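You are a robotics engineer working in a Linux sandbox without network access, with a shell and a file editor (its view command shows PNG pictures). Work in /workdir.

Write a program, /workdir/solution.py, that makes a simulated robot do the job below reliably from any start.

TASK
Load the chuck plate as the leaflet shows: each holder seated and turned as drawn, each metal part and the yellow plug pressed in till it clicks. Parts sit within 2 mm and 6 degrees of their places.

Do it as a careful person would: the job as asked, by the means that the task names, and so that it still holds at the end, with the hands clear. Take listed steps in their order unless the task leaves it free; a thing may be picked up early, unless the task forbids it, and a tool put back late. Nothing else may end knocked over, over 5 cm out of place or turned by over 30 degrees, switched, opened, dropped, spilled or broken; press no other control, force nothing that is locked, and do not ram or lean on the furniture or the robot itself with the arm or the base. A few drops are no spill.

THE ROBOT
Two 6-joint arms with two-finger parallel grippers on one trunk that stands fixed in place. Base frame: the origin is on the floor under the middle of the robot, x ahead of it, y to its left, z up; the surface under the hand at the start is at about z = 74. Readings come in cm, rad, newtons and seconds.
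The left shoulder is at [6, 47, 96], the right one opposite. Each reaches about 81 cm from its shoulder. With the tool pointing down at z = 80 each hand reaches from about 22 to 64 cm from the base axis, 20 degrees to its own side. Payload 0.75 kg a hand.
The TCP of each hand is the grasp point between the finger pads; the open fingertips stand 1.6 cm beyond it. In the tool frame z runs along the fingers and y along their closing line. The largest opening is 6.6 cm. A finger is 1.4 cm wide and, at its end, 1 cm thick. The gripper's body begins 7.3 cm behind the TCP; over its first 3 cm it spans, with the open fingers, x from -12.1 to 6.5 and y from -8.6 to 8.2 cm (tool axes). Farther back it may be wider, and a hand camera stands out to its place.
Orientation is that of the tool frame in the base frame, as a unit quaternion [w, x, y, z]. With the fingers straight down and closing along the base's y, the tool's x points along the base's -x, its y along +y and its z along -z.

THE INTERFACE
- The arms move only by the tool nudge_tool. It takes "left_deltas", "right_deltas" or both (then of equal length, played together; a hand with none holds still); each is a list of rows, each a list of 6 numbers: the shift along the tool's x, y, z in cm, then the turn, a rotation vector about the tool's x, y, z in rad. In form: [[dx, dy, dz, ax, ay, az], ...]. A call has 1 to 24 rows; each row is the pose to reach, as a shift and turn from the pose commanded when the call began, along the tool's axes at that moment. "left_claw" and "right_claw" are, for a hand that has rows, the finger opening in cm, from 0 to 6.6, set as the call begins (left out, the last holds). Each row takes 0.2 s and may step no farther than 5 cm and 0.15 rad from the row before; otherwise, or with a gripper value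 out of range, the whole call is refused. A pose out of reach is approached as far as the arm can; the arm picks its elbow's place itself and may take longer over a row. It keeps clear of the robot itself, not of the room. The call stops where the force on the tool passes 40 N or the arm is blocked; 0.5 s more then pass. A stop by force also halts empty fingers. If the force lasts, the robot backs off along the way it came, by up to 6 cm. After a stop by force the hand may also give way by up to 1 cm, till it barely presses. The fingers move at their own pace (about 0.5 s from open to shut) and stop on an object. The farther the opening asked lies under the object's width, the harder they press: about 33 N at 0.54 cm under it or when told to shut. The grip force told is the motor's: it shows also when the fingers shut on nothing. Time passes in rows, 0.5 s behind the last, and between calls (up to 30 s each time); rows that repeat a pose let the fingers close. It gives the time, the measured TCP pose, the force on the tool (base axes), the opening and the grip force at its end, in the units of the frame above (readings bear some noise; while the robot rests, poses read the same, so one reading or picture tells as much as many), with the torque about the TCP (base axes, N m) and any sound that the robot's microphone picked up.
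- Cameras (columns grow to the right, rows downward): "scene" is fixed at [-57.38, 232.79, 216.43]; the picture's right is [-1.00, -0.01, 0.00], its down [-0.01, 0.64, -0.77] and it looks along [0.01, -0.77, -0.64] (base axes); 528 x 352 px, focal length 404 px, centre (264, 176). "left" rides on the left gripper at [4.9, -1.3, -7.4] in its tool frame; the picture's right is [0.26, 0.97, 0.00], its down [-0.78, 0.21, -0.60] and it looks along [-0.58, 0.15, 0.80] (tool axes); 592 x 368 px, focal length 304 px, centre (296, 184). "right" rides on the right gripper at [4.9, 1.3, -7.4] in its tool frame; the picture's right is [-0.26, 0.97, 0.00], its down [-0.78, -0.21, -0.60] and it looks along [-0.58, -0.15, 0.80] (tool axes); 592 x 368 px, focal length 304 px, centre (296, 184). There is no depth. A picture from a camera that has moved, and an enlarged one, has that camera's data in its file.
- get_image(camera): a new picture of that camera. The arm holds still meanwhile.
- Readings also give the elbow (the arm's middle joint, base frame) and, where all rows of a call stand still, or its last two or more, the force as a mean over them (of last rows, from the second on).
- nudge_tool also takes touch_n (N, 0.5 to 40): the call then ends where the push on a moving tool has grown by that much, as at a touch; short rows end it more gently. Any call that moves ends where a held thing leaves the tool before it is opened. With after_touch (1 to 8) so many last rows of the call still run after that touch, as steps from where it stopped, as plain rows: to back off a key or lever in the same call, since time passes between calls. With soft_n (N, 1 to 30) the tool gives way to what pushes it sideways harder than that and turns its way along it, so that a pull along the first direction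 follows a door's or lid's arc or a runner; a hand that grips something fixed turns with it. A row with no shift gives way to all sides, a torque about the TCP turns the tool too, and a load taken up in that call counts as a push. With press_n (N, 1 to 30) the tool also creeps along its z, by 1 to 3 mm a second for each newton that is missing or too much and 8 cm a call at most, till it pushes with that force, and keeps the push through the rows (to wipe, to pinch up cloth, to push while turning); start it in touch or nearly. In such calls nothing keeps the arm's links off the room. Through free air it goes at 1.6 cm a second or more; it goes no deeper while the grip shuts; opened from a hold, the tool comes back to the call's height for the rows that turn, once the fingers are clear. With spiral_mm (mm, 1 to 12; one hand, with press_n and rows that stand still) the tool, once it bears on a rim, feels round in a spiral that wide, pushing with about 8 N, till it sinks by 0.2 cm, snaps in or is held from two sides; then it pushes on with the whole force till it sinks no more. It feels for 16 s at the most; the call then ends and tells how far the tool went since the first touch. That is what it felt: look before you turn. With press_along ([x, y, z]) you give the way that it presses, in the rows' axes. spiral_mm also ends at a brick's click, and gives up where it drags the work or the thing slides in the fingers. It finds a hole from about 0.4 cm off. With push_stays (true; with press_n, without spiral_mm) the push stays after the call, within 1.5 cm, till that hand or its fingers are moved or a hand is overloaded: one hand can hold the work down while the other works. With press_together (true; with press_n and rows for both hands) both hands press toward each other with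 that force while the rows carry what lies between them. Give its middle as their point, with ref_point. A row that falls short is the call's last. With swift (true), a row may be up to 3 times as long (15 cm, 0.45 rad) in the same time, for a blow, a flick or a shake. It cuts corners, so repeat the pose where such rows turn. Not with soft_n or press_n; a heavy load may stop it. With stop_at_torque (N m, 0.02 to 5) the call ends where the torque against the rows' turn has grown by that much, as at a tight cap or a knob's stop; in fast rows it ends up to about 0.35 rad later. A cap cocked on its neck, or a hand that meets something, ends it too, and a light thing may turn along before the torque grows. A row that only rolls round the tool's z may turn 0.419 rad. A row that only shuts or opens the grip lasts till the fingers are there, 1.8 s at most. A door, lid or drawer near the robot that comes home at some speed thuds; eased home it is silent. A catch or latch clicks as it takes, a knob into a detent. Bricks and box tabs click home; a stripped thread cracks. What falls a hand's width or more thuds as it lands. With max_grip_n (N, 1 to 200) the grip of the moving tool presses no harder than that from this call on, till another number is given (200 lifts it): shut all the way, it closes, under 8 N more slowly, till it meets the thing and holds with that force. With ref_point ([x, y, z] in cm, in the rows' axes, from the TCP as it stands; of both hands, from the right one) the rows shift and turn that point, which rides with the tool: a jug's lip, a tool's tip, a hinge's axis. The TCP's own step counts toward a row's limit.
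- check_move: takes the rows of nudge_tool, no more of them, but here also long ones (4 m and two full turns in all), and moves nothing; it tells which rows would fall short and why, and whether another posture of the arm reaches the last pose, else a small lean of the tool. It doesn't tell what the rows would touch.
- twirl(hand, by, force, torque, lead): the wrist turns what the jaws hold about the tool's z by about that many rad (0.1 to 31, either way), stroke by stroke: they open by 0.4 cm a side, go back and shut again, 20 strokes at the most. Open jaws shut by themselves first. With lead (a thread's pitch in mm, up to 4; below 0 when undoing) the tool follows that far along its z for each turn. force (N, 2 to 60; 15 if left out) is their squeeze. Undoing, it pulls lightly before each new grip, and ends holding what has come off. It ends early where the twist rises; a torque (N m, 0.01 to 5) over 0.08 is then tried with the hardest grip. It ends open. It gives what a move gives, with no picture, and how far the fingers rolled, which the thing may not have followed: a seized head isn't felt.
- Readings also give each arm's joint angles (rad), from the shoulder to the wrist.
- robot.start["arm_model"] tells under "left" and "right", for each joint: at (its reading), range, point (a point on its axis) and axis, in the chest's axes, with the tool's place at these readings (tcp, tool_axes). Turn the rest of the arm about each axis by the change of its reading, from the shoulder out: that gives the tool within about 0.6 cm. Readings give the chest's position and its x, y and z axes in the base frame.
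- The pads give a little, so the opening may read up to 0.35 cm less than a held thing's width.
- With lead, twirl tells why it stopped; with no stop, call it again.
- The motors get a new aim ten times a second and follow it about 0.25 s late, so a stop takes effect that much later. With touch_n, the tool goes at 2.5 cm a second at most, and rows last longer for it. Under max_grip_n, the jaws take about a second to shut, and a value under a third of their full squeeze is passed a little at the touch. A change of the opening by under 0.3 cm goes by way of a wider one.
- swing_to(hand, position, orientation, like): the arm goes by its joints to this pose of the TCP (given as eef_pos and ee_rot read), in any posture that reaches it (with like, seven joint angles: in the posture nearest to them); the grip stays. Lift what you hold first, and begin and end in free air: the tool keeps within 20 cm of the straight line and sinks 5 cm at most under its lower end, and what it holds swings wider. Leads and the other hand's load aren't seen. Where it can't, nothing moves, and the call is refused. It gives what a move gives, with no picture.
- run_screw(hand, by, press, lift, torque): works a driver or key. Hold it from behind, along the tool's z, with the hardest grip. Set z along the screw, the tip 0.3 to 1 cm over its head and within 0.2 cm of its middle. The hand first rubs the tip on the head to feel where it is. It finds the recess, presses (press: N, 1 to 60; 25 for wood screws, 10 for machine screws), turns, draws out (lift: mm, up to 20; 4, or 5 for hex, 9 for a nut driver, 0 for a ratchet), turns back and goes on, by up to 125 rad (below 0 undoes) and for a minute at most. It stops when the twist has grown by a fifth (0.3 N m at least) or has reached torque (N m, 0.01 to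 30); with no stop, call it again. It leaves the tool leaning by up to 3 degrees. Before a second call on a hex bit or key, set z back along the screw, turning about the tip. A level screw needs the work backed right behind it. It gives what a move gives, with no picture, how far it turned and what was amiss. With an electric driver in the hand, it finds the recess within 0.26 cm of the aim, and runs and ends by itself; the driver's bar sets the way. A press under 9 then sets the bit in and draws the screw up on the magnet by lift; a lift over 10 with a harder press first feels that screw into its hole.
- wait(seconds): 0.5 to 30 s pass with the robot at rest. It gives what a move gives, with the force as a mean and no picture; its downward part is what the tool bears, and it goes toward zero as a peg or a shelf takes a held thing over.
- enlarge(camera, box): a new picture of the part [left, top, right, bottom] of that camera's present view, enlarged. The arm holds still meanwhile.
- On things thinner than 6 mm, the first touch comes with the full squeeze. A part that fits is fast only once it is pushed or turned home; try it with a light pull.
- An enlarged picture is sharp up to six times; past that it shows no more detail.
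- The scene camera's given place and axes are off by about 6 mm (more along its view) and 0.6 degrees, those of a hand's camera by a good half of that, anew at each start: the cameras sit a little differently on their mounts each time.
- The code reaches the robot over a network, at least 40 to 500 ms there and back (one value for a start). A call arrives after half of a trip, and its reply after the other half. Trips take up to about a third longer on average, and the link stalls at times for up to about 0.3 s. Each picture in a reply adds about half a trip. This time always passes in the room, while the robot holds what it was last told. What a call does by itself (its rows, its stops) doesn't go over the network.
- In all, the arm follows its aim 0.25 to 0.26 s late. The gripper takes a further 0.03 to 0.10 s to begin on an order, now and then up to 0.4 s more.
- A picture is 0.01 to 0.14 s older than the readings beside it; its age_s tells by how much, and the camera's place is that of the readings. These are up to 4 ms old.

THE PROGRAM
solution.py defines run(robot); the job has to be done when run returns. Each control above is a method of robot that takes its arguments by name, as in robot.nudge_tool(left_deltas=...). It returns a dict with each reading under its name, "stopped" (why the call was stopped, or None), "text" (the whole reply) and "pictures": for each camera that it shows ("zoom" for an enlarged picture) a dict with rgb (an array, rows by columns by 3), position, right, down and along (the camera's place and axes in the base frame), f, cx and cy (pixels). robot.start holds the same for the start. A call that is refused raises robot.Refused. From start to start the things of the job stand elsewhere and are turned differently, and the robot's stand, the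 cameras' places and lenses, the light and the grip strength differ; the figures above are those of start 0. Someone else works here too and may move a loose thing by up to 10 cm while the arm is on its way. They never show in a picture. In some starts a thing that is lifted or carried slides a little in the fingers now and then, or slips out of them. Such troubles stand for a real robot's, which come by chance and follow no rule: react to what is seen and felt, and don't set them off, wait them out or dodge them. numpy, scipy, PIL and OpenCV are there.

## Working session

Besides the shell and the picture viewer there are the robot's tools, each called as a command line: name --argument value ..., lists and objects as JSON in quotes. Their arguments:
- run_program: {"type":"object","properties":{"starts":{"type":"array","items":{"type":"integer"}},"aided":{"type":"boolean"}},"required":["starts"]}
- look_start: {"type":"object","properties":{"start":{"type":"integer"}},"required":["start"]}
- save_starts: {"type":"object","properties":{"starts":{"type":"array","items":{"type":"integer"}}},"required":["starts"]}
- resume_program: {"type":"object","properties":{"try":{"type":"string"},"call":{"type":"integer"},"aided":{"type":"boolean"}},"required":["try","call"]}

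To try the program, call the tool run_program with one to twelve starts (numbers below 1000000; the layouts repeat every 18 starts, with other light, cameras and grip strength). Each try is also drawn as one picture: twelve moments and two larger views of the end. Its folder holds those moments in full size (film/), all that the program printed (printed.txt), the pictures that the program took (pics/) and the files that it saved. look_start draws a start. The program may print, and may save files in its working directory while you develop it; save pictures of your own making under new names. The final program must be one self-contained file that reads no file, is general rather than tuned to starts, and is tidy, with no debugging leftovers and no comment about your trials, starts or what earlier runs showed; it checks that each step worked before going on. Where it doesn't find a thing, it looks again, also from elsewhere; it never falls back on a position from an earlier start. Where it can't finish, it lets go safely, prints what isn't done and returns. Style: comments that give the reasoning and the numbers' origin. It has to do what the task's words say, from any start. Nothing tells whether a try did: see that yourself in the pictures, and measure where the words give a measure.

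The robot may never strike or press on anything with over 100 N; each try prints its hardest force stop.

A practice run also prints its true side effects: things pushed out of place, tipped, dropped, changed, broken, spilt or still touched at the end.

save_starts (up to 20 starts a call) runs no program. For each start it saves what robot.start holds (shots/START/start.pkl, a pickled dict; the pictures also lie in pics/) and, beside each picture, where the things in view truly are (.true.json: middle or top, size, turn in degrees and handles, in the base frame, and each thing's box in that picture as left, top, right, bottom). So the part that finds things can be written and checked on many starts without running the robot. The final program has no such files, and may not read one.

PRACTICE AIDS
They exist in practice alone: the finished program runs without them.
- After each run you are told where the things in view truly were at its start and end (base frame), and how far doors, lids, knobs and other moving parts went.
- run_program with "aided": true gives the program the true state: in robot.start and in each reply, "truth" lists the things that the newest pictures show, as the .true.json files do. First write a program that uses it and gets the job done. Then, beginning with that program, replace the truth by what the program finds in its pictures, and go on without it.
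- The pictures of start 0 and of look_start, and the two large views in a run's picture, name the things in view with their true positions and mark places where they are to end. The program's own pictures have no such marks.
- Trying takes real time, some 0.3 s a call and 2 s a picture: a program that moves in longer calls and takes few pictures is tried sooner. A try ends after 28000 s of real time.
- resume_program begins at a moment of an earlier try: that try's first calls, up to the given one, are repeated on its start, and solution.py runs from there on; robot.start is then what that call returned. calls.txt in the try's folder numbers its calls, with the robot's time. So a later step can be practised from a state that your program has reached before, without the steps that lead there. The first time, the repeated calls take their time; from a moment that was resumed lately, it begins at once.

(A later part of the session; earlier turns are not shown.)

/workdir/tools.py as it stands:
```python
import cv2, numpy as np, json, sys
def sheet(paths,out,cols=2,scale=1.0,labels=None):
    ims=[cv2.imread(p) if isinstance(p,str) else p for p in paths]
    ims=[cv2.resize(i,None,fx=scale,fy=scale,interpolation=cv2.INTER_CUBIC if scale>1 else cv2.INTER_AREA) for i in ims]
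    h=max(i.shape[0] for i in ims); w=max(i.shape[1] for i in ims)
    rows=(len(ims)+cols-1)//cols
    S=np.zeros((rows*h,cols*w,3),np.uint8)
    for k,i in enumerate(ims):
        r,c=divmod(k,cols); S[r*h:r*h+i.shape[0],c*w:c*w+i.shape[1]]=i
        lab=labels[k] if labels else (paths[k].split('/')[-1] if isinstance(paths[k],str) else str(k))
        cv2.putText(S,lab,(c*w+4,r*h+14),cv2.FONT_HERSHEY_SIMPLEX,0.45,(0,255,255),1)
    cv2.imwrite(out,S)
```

View /workdir/tmp/a.png

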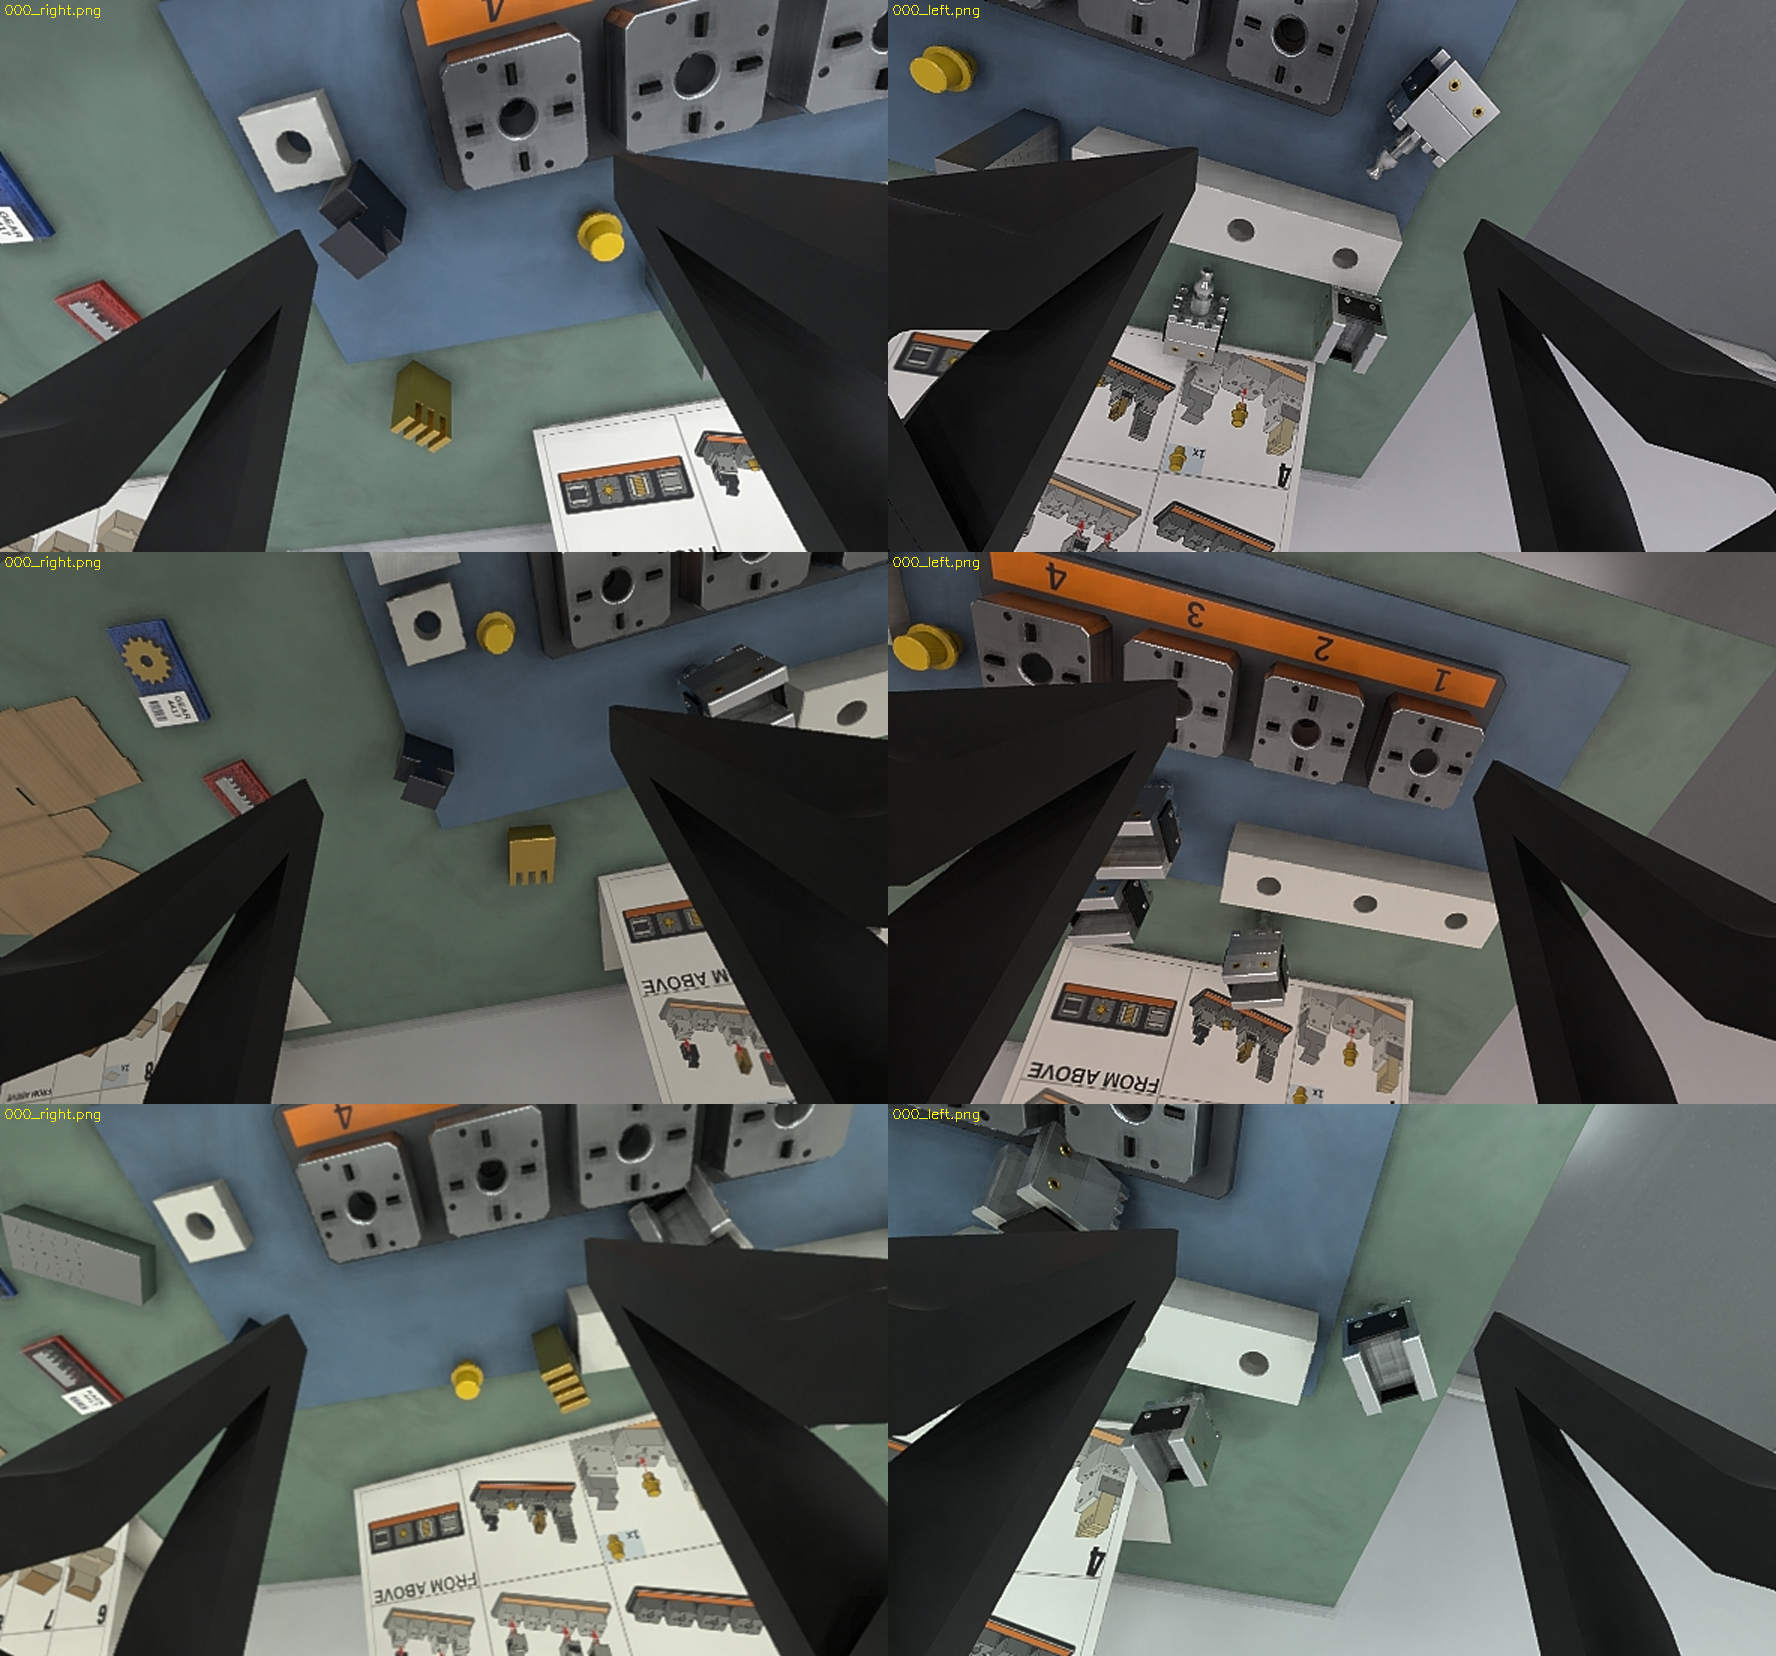

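View /workdir/tmp/b.png

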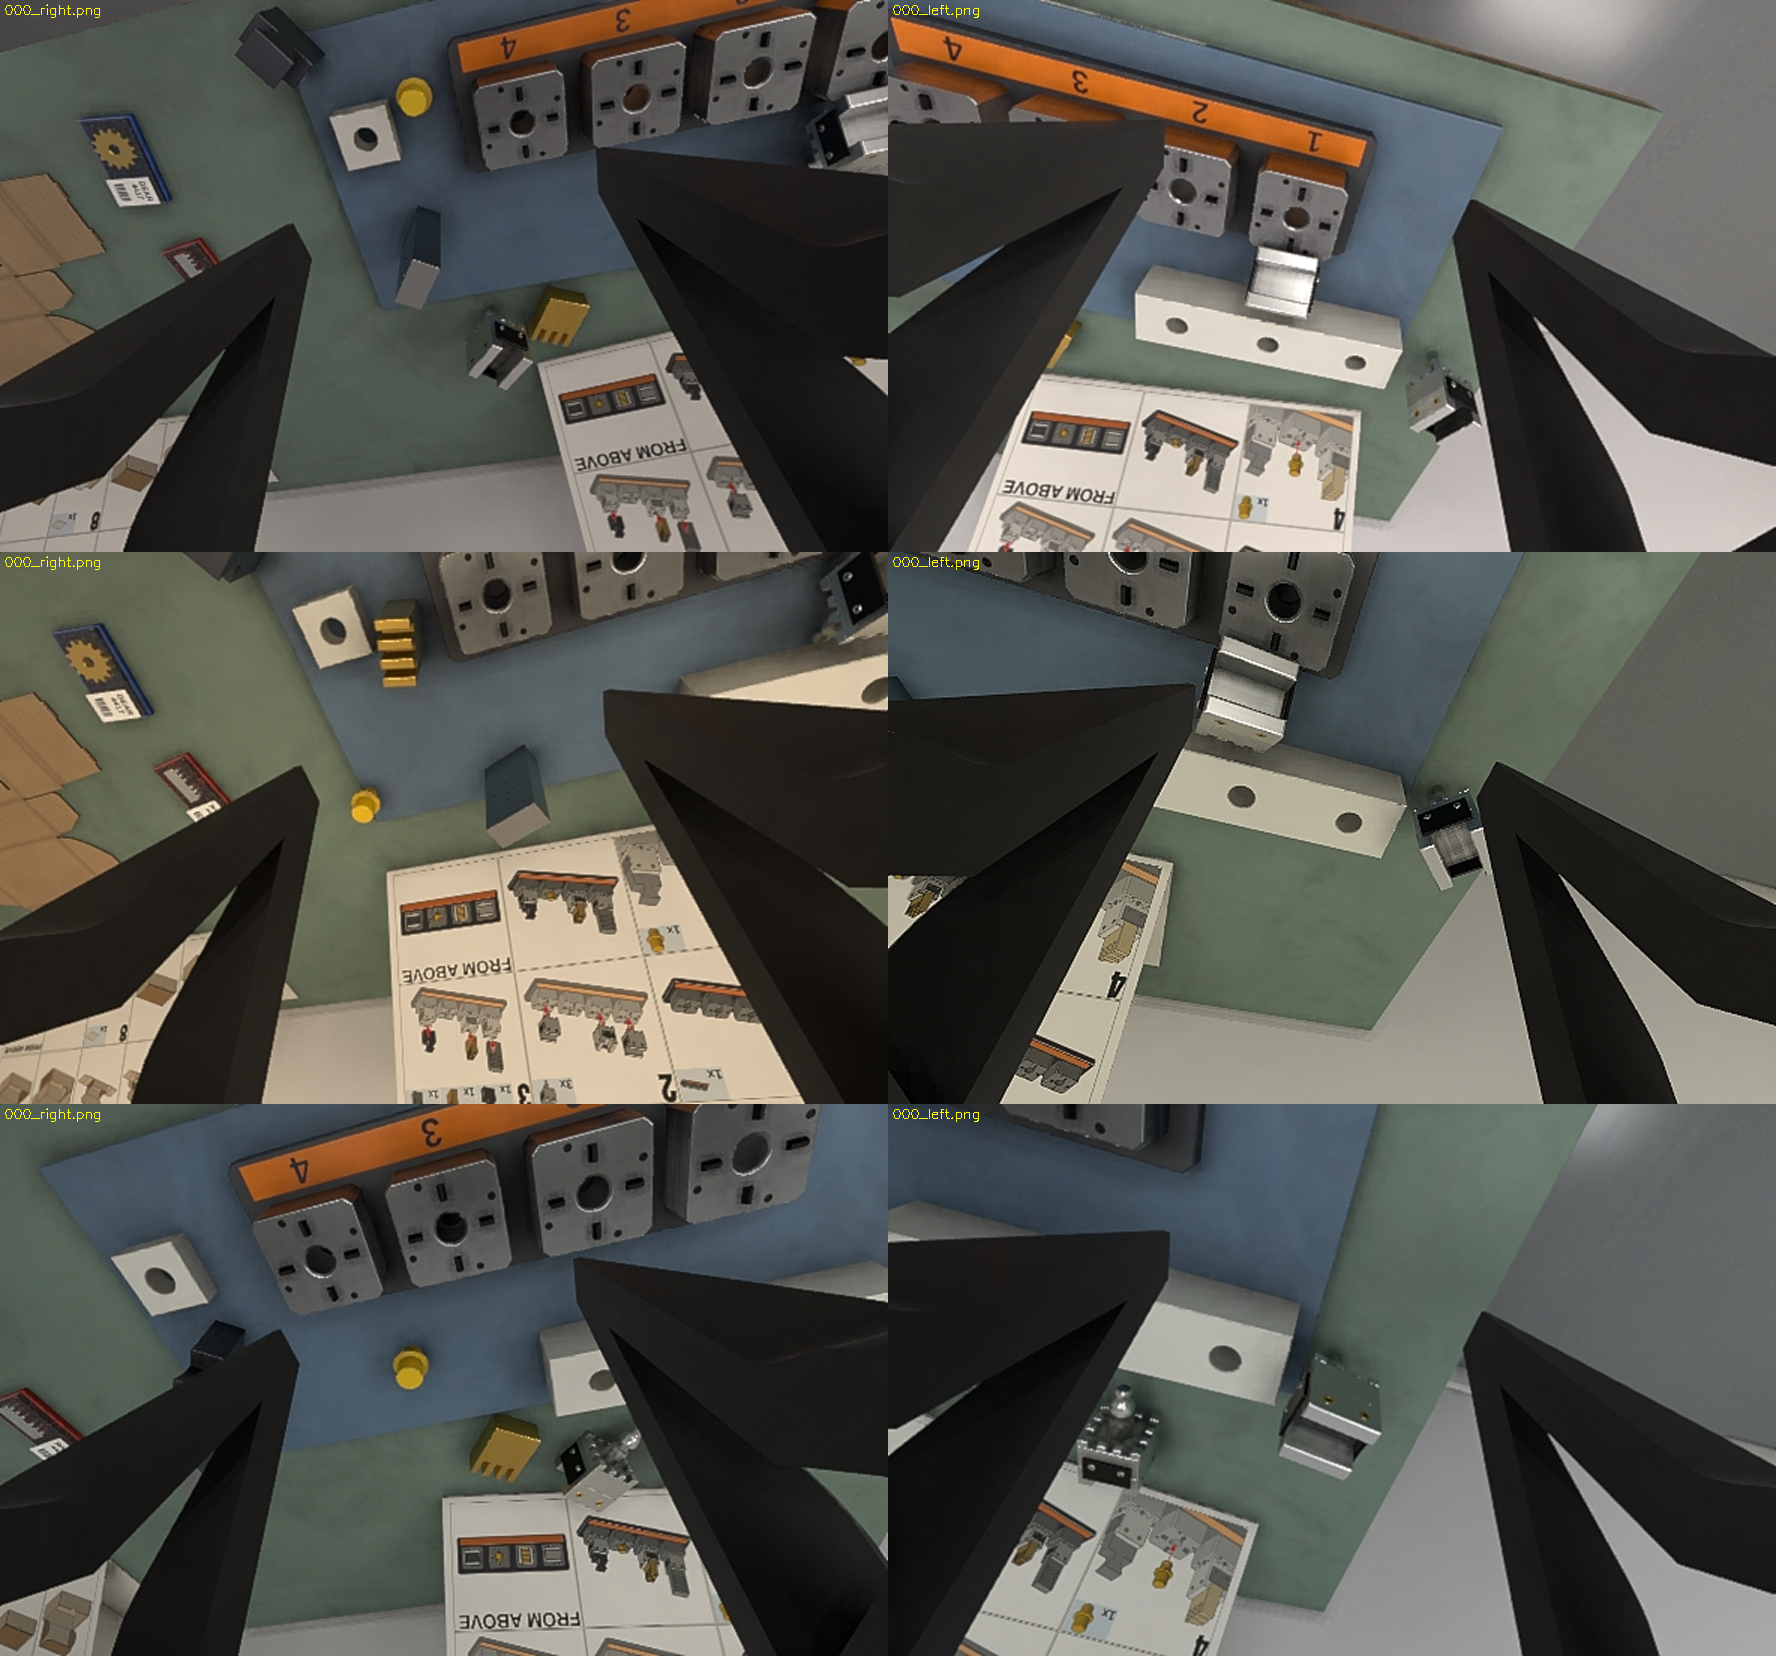

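```bash
cd /workdir; mkdir -p dev; cat > dev/lib0.py <<'EOF'
import numpy as np, pickle, time
from scipy.spatial.transform import Rotation as Rot, Slerp
DOWN=np.array([[-1,0,0],[0,1,0],[0,0,-1.]])
def q2R(q): return Rot.from_quat([q[1],q[2],q[3],q[0]]).as_matrix()
def R2q(R):
    q=Rot.from_matrix(R).as_quat(); return [float(q[3]),float(q[0]),float(q[1]),float(q[2])]
def rv(v): return Rot.from_rotvec(v).as_matrix()
def logR(R): return Rot.from_matrix(R).as_rotvec()
def Rz(d): return rv([0,0,np.radians(d)])
def Ry(d): return rv([0,np.radians(d),0])
def Rx(d): return rv([np.radians(d),0,0])
LOG=[]
class Arm:
    def __init__(s,robot,side):
        s.robot=robot; s.side=side; s.take(robot.start); s.cp=s.p.copy(); s.cR=s.R.copy()
    def take(s,r):
        s.r=r; s.p=np.array(r[s.side+'_eef_pos']); s.R=q2R(r[s.side+'_ee_rot']); s.F=np.array(r[s.side+'_contact_force']); s.w=r[s.side+'_gripper_width']; s.q=np.array(r[s.side+'_joint angles'])
    def rows(s,p,R,step=3.0,astep=0.14):
        d=s.cR.T@(np.array(p)-s.cp); a=logR(s.cR.T@R)
        n=int(max(1,np.ceil(np.linalg.norm(d)/step),np.ceil(np.linalg.norm(a)/astep)))
        return [list(map(float,np.r_[d,a]*(i+1)/n)) for i in range(n)]
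    def go(s,p,R=None,claw=None,step=3.0,hold=0,**kw):
        R=s.cR if R is None else R
        while True:
            rows=s.rows(p,R,step); last=len(rows)+hold<=24
            rows=rows+[rows[-1]]*hold if last else rows[:min(24,len(rows)-1)]
            k={s.side+'_deltas':rows}; k.update(kw)
            if claw is not None: k[s.side+'_claw']=claw
            r=s.robot.nudge_tool(**k); s.take(r)
            s.cp=s.cp+s.cR@np.array(rows[-1][:3]); s.cR=s.cR@rv(rows[-1][3:])
            LOG.append(('go',s.side,s.cp.copy(),s.cR.copy(),{k:v for k,v in r.items() if k!='pictures'}))
            print(s.side,'cmd',np.round(s.cp,2),'err',np.round(s.p-s.cp,2),np.round(np.degrees(logR(s.R@s.cR.T)),2),'F',s.F,'w',s.w,'stop',r['stopped'],'pics',list(r['pictures']))
            if r['stopped'] or last: return r
def savepic(r,tag):
    LOG.append(('pic',tag,r))
def dump(name='log.pkl'):
    pickle.dump(LOG,open(name,'wb'))
EOF
cat > dev/e1.py <<'EOF'
def run(robot):
    L=Arm(robot,'left'); R=Arm(robot,'right')
    print(robot.start.keys())
    L.go([33,45,108],DOWN)
    r=R.go([45,-3,102],Ry(-25)@DOWN)
    print(r['text'])
    r=robot.get_image(camera='right'); savepic(r,'a'); print(r.keys()); print(r['text'])
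    R.go([56,0,100],Ry(-30)@DOWN)
    r=robot.get_image(camera='right'); savepic(r,'a')
    for box in ([150,0,450,184],[150,100,450,284]):
        r=robot.enlarge(camera='right',box=box); savepic(r,'z'); print(r['text']); print({k:(v if k!='rgb' else v.shape) for k,v in r['pictures']['zoom'].items()})
    R.go([54,0,104],Ry(-50)@DOWN)
    r=robot.get_image(camera='right'); savepic(r,'a')
    for box in ([150,0,450,184],[150,100,450,284]):
        r=robot.enlarge(camera='right',box=box); savepic(r,'z')
    dump()
EOF
cat dev/lib0.py dev/e1.py > solution.py
```

```text
(no output)
```

run_program --starts '[0]' --aided true

```text
start 0: the program ran to its end; ended at 10 s after 11 calls; force stops 0; side effects: none; picture: runs/003_start0/film.png
truly, at the start (base frame, cm): sprung holder middle [40.0, 29.3, 77.5], turned 168.0 degrees; sprung holder middle [57.7, 29.9, 79.0], turned -93.0 degrees; sprung holder middle [63.8, 16.4, 76.5], turned -180.0 degrees; slit block middle [51.3, 1.2, 80.1], turned -91.0 degrees; brass comb middle [61.3, -20.7, 77.3], turned -55.0 degrees; dovetail punch middle [41.0, -19.0, 78.8], turned 114.0 degrees; blanking plug middle [46.7, -3.9, 77.0], turned 134.0 degrees; chuck plate middle [35.7, 5.0, 77.9], turned -90.0 degrees; chuck kit board middle [42.0, 3.0, 76.9], turned -90.0 degrees; blue parts case middle [34.0, -46.0, 74.8], turned -8.0 degrees; red parts case middle [48.0, -45.5, 74.8], turned 7.0 degrees
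truly, at the end (base frame, cm): sprung holder middle [40.0, 29.3, 77.5], turned 168.0 degrees; sprung holder middle [57.7, 29.9, 79.0], turned -93.0 degrees; sprung holder middle [63.8, 16.4, 76.5], turned -180.0 degrees; slit block middle [51.3, 1.2, 80.1], turned -91.0 degrees; brass comb middle [61.3, -20.7, 77.3], turned -55.0 degrees; dovetail punch middle [41.0, -19.0, 78.8], turned 114.0 degrees; blanking plug middle [46.7, -3.9, 77.0], turned 134.0 degrees; chuck plate middle [35.7, 5.0, 77.9], turned -90.0 degrees; chuck kit board middle [42.0, 3.0, 76.9], turned -90.0 degrees; chuck plate leaflet middle [80.3, 10.0, 87.3], turned -88.0 degrees
dict_keys(['stopped', 'text', 'clock', 'left_eef_pos', 'left_ee_rot', 'left_contact_force', 'left_moment', 'left_gripper_width', 'left_grip_force', 'left_joint angles', 'left_elbow', 'right_eef_pos', 'right_ee_rot', 'right_contact_force', 'right_moment', 'right_gripper_width', 'right_grip_force', 'right_joint angles', 'right_elbow', 'chest position', 'chest axes', 'truth', 'pictures', 'arm_model'])
left cmd [ 33.  45. 108.] err [ 0.15 -0.02 -0.21] [-0.23  0.11  0.11] F [ 9.7 -1.2  3.9] w 6.6 stop None pics []
right cmd [ 45.  -3. 102.] err [-0.05 -0.14  0.15] [ 0.39  0.4  -0.15] F [-11.4 -16.3  -5.8] w 6.58 stop None pics []
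clock: 4.4
left_eef_pos: [33.04, 45.0, 107.84]
left_ee_rot: [-0.001, -0.001, 1.0, -0.004]
left_contact_force: [9.0, -2.0, 3.5]
left_moment: [0.08, -0.1, 0.02]
left_gripper_width: 6.6
left_grip_force: 0.1
left_joint angles: [0.068, -0.288, 0.0, 1.813, 0.009, 1.618, 0.068]
left_elbow: [3.02, 47.25, 126.47]
right_eef_pos: [44.95, -3.14, 102.15]
right_ee_rot: [0.213, 0.002, 0.977, 0.003]
right_contact_force: [-11.4, -16.3, -5.8]
right_moment: [0.29, -0.08, 0.09]
right_gripper_width: 6.58
right_grip_force: 0.0
right_joint angles: [0.96, 0.7, 0.0, 0.696, -0.346, 1.491, 0.946]
right_elbow: [19.91, -27.7, 115.01]
right joints allow a turn about the tool's z of: [2.094, -4.014]
chest position: [0.01, -0.0, 95.99]
chest axes: [[1.0, 0.0, 0.0], [0.0, 1.0, 0.0], [0.0, 0.0, 1.0]]
dict_keys(['stopped', 'text', 'taken', 'truth', 'pictures'])
taken
right cmd [ 56.   0. 100.] err [-7.82 -2.19  1.64] [0.22 3.76 0.06] F [-3.  -4.8  0.2] w 6.58 stop None pics []
1.97 times; it has an f, cx and cy of its own
{'position': array([ 40.52,  -0.95, 106.21]), 'right': array([0.2292, 0.9663, 0.1175]), 'down': array([ 0.433 , -0.2093,  0.8768]), 'along': array([ 0.8718, -0.1501, -0.4663]), 'f': 599.9, 'cx': 288.1, 'cy': 363.1, 'age_s': 0.104, 'rgb': (368, 592, 3)}
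1.97 times; it has an f, cx and cy of its own
{'position': array([ 40.52,  -0.95, 106.21]), 'right': array([0.2292, 0.9663, 0.1175]), 'down': array([ 0.433 , -0.2093,  0.8768]), 'along': array([ 0.8718, -0.1501, -0.4663]), 'f': 599.9, 'cx': 288.1, 'cy': 168.2, 'age_s': 0.111, 'rgb': (368, 592, 3)}
right cmd [ 54.  -0. 104.] err [-7.68 -1.81  0.17] [-0.87  4.61 -0.03] F [10.6 18.9  3.1] w 6.58 stop None pics []
```

```bash
cd /workdir; ls -R runs/003_start0; cat runs/003_start0/calls.txt; python3 -c "
from tools import *
import glob
ps=sorted(glob.glob('runs/003_start0/pics/*.png'))[3:]
print(ps)
sheet([cv2.rotate(cv2.imread(p),cv2.ROTATE_180) for p in ps],'tmp/a.png',2,1.5)
"
```

```text
runs/003_start0:
calls.txt
film
film.png
log.pkl
pics
printed.txt
solution.py

runs/003_start0/film:
00_0s.png
01_0s.png
02_0s.png
03_6s.png
04_6s.png
05_6s.png
06_6s.png
07_6s.png
08_6s.png
09_10s.png
10_10s.png
11_10s.png

runs/003_start0/pics:
000_left.json
000_left.png
000_right.json
000_right.png
000_scene.json
000_scene.png
003_right.json
003_right.png
006_right.json
006_right.png
007_zoom.json
007_zoom.png
008_zoom.json
008_zoom.png
010_right.json
010_right.png
011_zoom.json
011_zoom.png
012_zoom.json
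012_zoom.png
1 2.6 s nudge_tool
2 4.4 s nudge_tool
3 4.7 s get_image
4 6.0 s nudge_tool
5 6.3 s get_image
6 6.6 s enlarge
7 7.0 s enlarge
8 8.5 s nudge_tool
9 8.8 s get_image
10 9.2 s enlarge
11 9.5 s enlarge
['runs/003_start0/pics/003_right.png', 'runs/003_start0/pics/006_right.png', 'runs/003_start0/pics/007_zoom.png', 'runs/003_start0/pics/008_zoom.png', 'runs/003_start0/pics/010_right.png', 'runs/003_start0/pics/011_zoom.png', 'runs/003_start0/pics/012_zoom.png']
```

View /workdir/tmp/a.png

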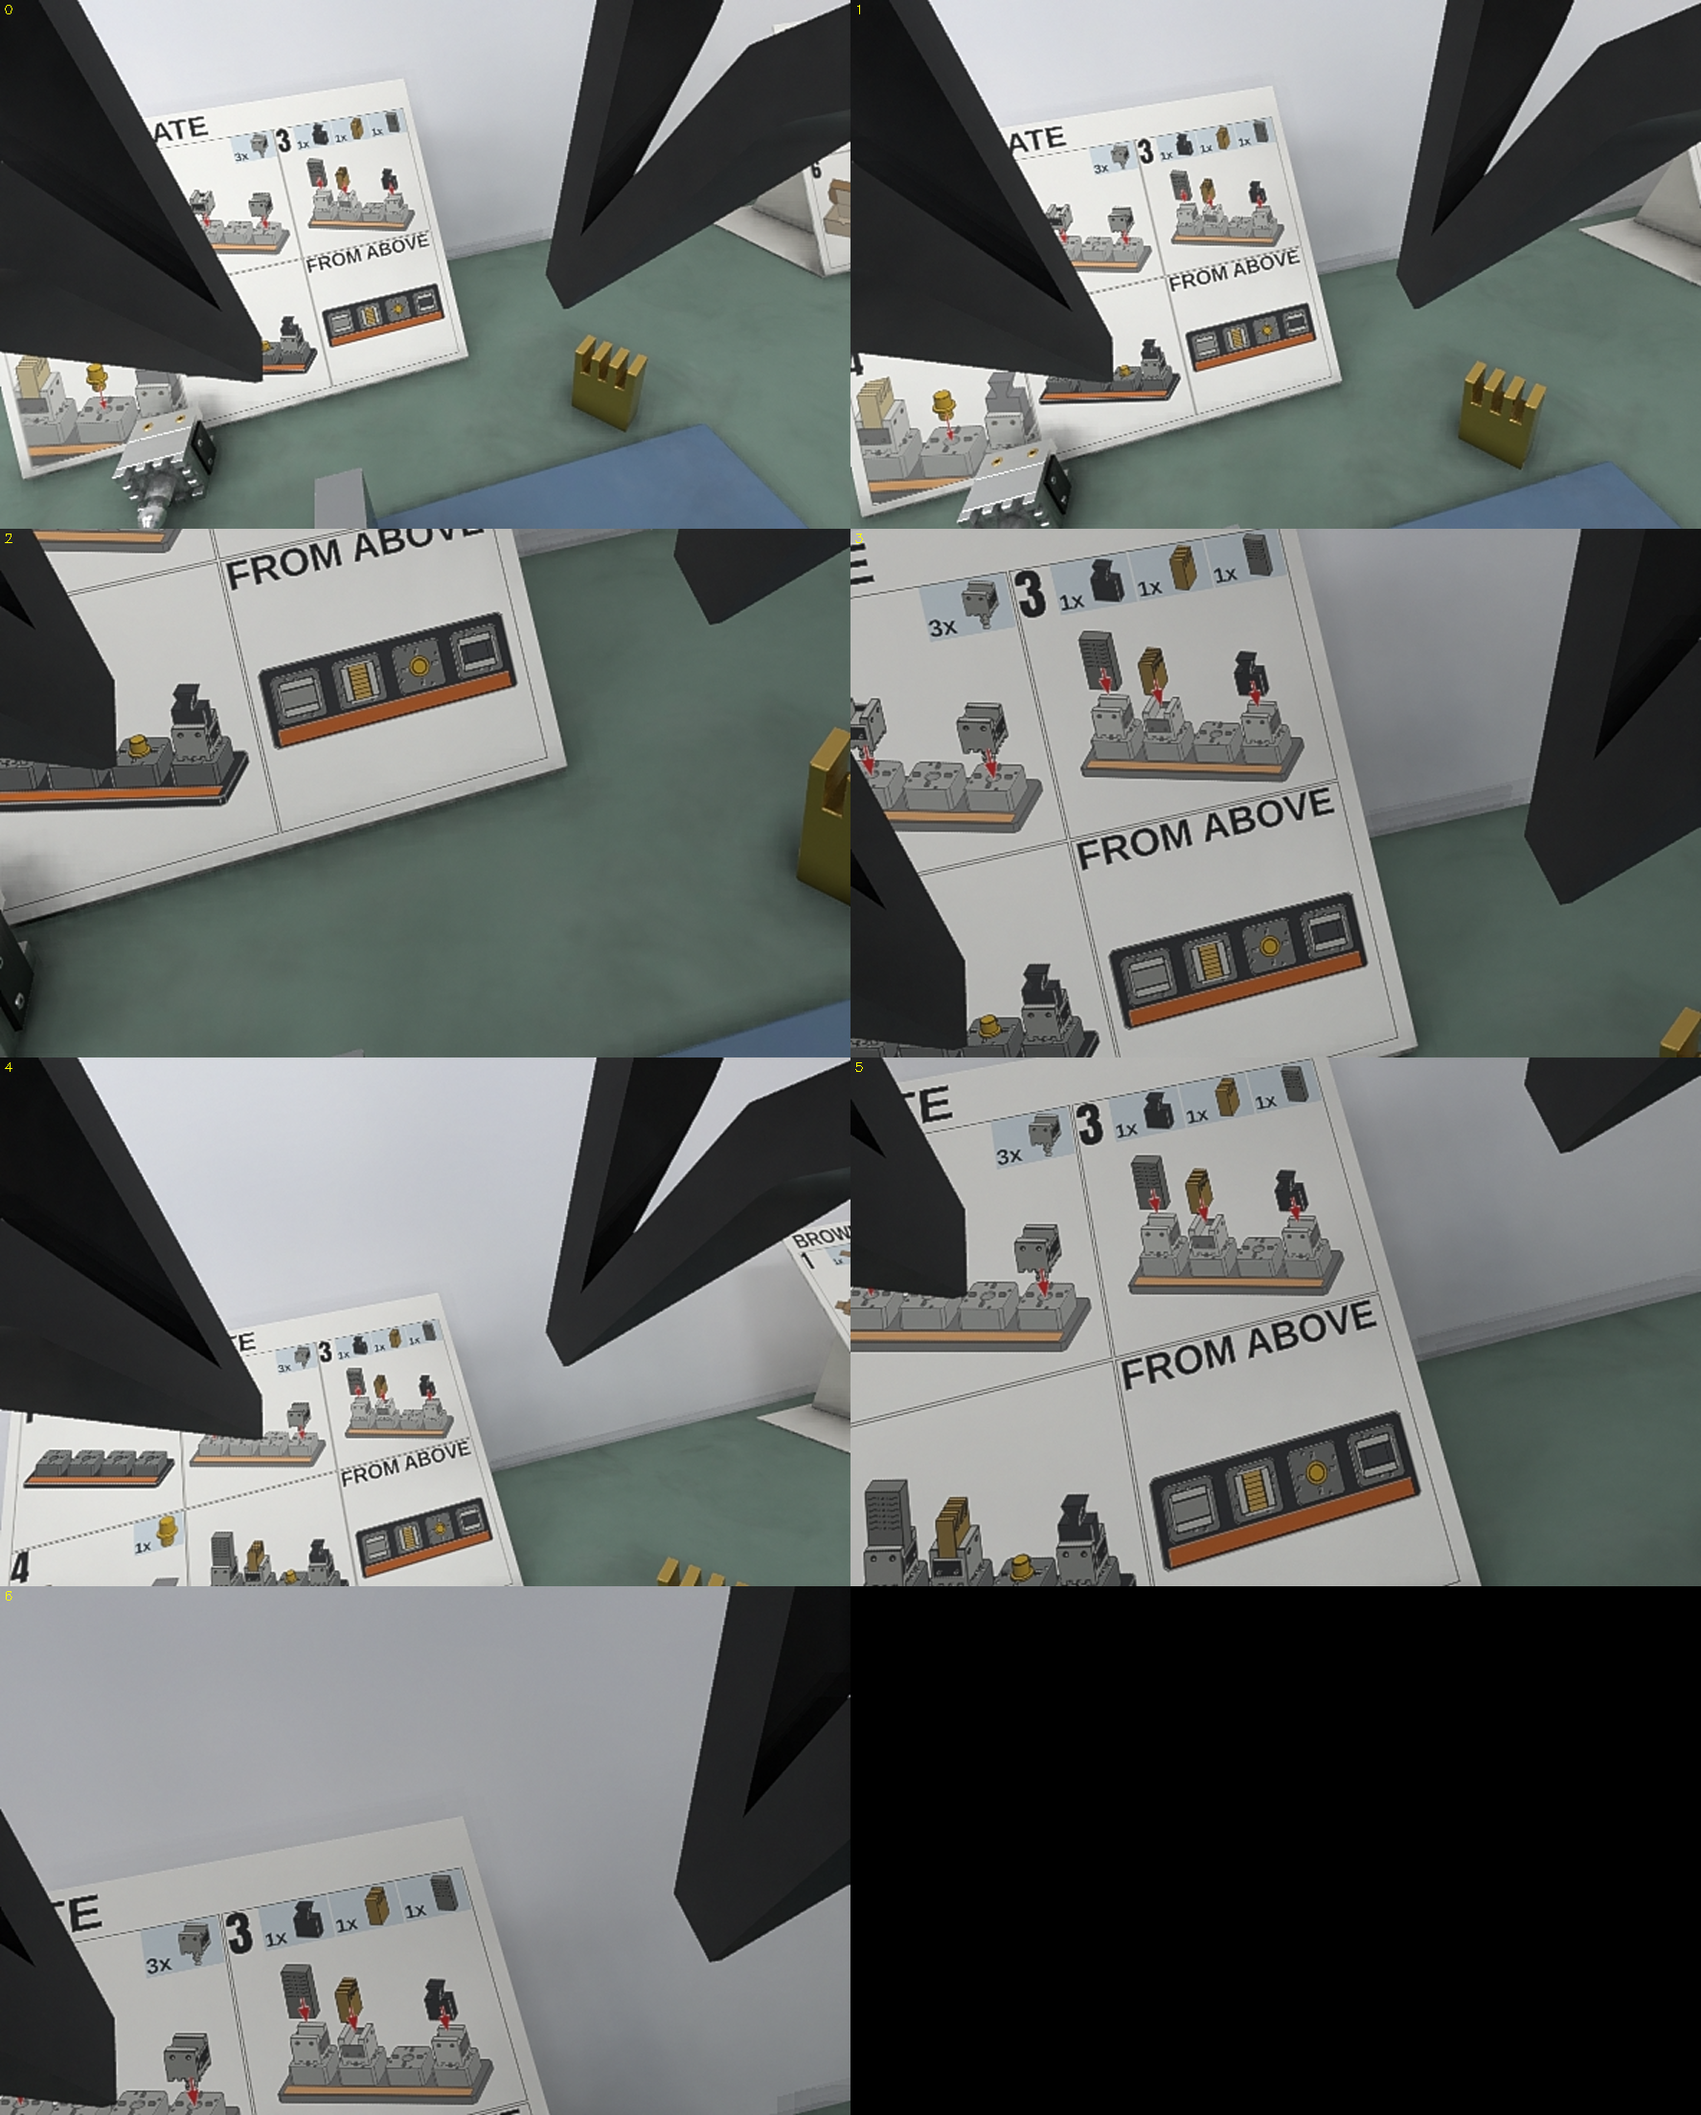

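View /workdir/runs/003_start0/film.png

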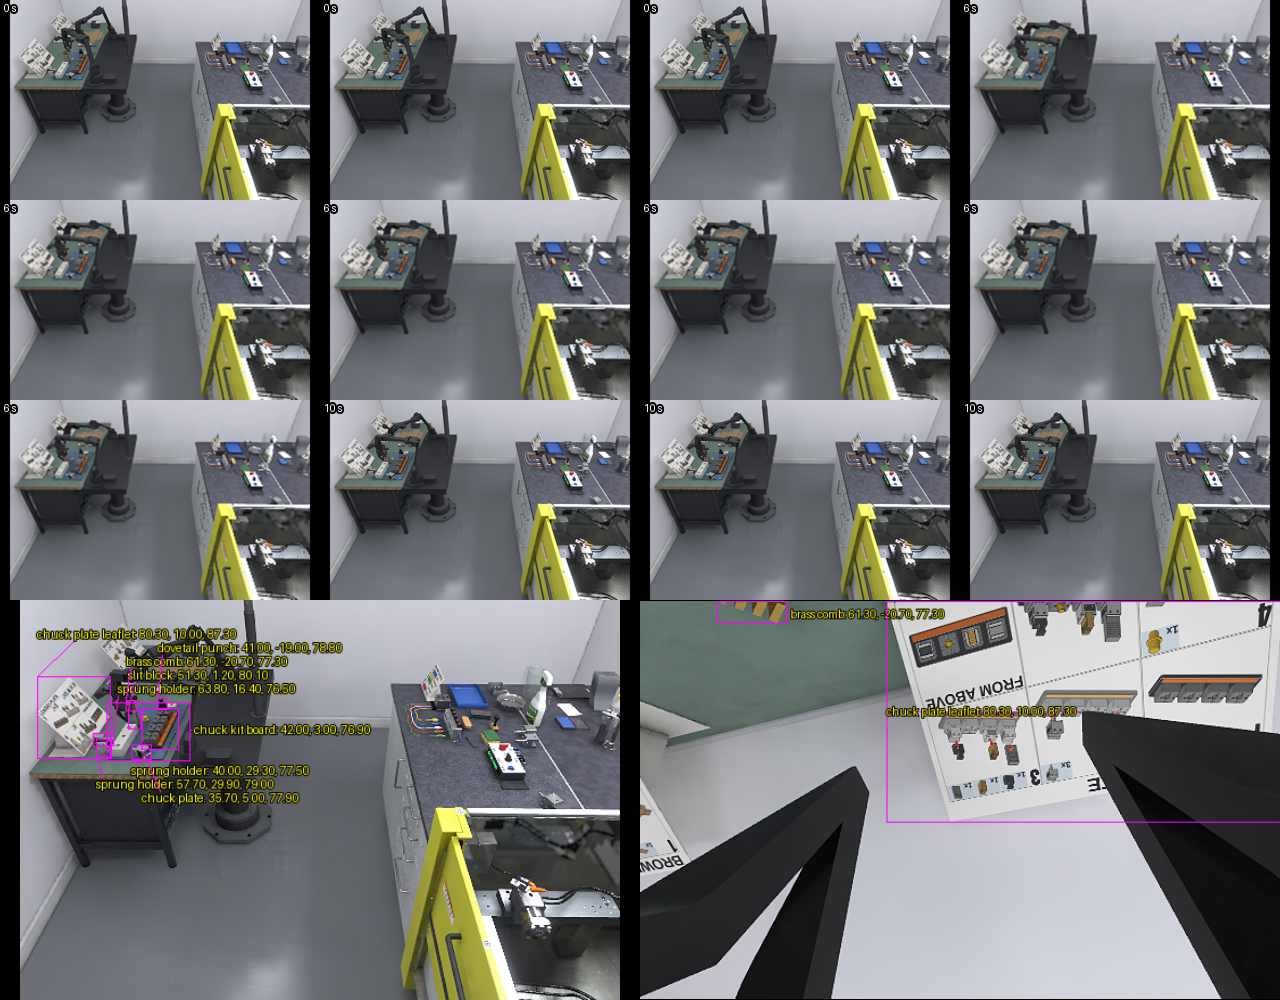

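```bash
cd /workdir; cat > dev/kin0.py <<'EOF'
class Kin:
    J=[0,1,3,4,5,6]
    def __init__(s,start,side):
        m=start['arm_model'][side]
        C=np.array(start['chest axes']).T; c=np.array(start['chest position'])
        s.at=np.array(m['at'])[s.J]; s.rng=np.array(m['range'])[s.J]
        s.pt=np.array(m['point'])[s.J]@C.T+c; s.ax=np.array(m['axis'])[s.J]@C.T
        s.ax/=np.linalg.norm(s.ax,axis=1)[:,None]
        s.tcp=C@np.array(m['tcp'])+c; s.R0=C@np.array(m['tool_axes']).T
        u,_,v=np.linalg.svd(s.R0); s.R0=u@v
    def fk(s,q,full=False):
        R=np.eye(3); t=np.zeros(3); P=[];A=[]
        for i in range(6):
            P.append(R@s.pt[i]+t); A.append(R@s.ax[i])
            Ri=rv(s.ax[i]*(q[i]-s.at[i])); t=R@(s.pt[i]-Ri@s.pt[i])+t; R=R@Ri
        p=R@s.tcp+t; Rt=R@s.R0
        return (p,Rt,np.array(P),np.array(A)) if full else (p,Rt)
    def ik(s,p,R,q0):
        q=np.array(q0,float)
        for it in range(60):
            pp,RR,P,A=s.fk(q,True)
            e=np.r_[p-pp,20*logR(R@RR.T)]
            if np.linalg.norm(e)<1e-3: return q,True
            Jm=np.vstack([np.cross(A,pp-P).T,20*A.T])
            dq=np.linalg.solve(Jm.T@Jm+1.0*np.eye(6),Jm.T@e)
            dq*=min(1,0.4/np.abs(dq).max())
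            q=np.clip(q+dq,s.rng[:,0]+0.03,s.rng[:,1]-0.03)
        return q,np.linalg.norm(e)<0.05
CAM={'left':(np.array([4.9,-1.3,-7.4]),np.array([[0.26,0.97,0],[-0.78,0.21,-0.6],[-0.58,0.15,0.8]]).T),
     'right':(np.array([4.9,1.3,-7.4]),np.array([[-0.26,0.97,0],[-0.78,-0.21,-0.6],[-0.58,-0.15,0.8]]).T)}
EOF
cat dev/lib0.py dev/kin0.py > tmp/k.py; cat >> tmp/k.py <<'EOF'
for st in (0,1,4,12):
  d=pickle.load(open(f'shots/{st}/start.pkl','rb'))
  for side in ('left','right'):
    k=Kin(d,side)
    p,R,P,A=k.fk(np.zeros(6),True)
    np.set_printoptions(precision=3,suppress=True,linewidth=200)
    if st==0: print(side,p,R,P,A,sep='\n')
    else: print(side,p,P[2],P[4])
    q=np.array(d[side+'_joint angles'])[Kin.J]
    p,R=k.fk(q); print('err',p-d[side+'_eef_pos'],np.degrees(logR(R@q2R(d[side+'_ee_rot']).T)))
    c=d['pictures'][side]; Rt=q2R(d[side+'_ee_rot']); 
    print('cam',Rt.T@(c['position']-d[side+'_eef_pos']),(Rt.T@np.array([c['right'],c['down'],c['along']]).T).T.ravel())
EOF
python3 tmp/k.py
```

```text
left
[ 11.95   47.01  175.958]
[[ 1.     0.    -0.001]
 [-0.     1.     0.   ]
 [ 0.001 -0.     1.   ]]
[[  5.991  47.002  91.19 ]
 [  5.991  47.002  95.99 ]
 [ 11.95   47.008 125.993]
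 [ 11.951  47.006 145.993]
 [ 11.962  47.005 155.986]
 [ 11.961  47.008 166.457]]
[[ 0.  0. -1.]
 [-0.  1.  0.]
 [-0.  1.  0.]
 [-0. -0. -1.]
 [-0.  1. -0.]
 [-0. -0. -1.]]
err [-0.019  0.035 -0.049] [ 0.095  0.11  -0.057]
cam [ 4.872 -1.36  -7.458] [ 0.256  0.967  0.    -0.776  0.206 -0.596 -0.576  0.152  0.803]
right
[ 11.982 -46.996 175.957]
[[ 1.    -0.001 -0.001]
 [ 0.001  1.     0.   ]
 [ 0.001 -0.     1.   ]]
[[  6.029 -46.998  91.18 ]
 [  6.029 -46.998  95.99 ]
 [ 11.989 -46.996 125.989]
 [ 11.985 -46.998 145.981]
 [ 11.987 -46.993 155.985]
 [ 11.987 -46.994 166.456]]
[[ 0.  0.  1.]
 [-0.  1.  0.]
 [-0.  1. -0.]
 [-0.  0.  1.]
 [-0.  1.  0.]
 [-0.  0.  1.]]
err [ 0.006  0.    -0.02 ] [-0.051 -0.046 -0.062]
cam [ 4.897  1.285 -7.434] [-0.256  0.967  0.    -0.776 -0.206 -0.597 -0.577 -0.153  0.802]
left [ 11.938  47.007 175.964] [ 11.948  47.002 126.001] [ 11.949  47.006 155.996]
err [-0.01   0.013  0.012] [ 0.029 -0.046  0.066]
cam [ 4.91  -1.34  -7.408] [ 0.255  0.967  0.    -0.776  0.205 -0.596 -0.577  0.152  0.803]
right [ 11.982 -46.99  175.969] [ 11.99  -46.995 125.998] [ 11.989 -46.995 155.997]
err [ 0.047  0.05  -0.008] [ 0.022 -0.034 -0.051]
cam [ 4.847  1.309 -7.442] [-0.257  0.966  0.001 -0.776 -0.206 -0.597 -0.576 -0.154  0.803]
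left [ 11.948  46.999 175.959] [ 11.958  47.001 126.   ] [ 11.961  46.999 155.992]
err [-0.041 -0.027 -0.017] [ 0.016 -0.016 -0.074]
cam [ 4.874 -1.21  -7.401] [ 0.256  0.967  0.001 -0.774  0.206 -0.599 -0.579  0.152  0.801]
right [ 11.964 -47.002 175.977] [ 11.955 -47.    126.004] [ 11.962 -47.001 156.004]
err [ 0.002  0.008 -0.001] [-0.056  0.053 -0.104]
cam [ 4.836  1.28  -7.418] [-0.257  0.966  0.002 -0.775 -0.205 -0.597 -0.577 -0.155  0.802]
left [ 11.962  46.99  175.98 ] [ 11.963  46.991 126.009] [ 11.966  46.985 156.012]
err [-0.002 -0.041 -0.007] [-0.041 -0.025 -0.07 ]
cam [ 4.817 -1.37  -7.41 ] [ 0.257  0.966  0.    -0.776  0.206 -0.596 -0.576  0.153  0.803]
right [ 11.958 -47.008 175.979] [ 11.966 -47.016 126.009] [ 11.967 -47.011 156.011]
err [-0.012 -0.012  0.038] [ 0.    -0.042 -0.06 ]
cam [ 4.878  1.276 -7.453] [-0.256  0.967  0.001 -0.776 -0.205 -0.596 -0.576 -0.153  0.803]
```

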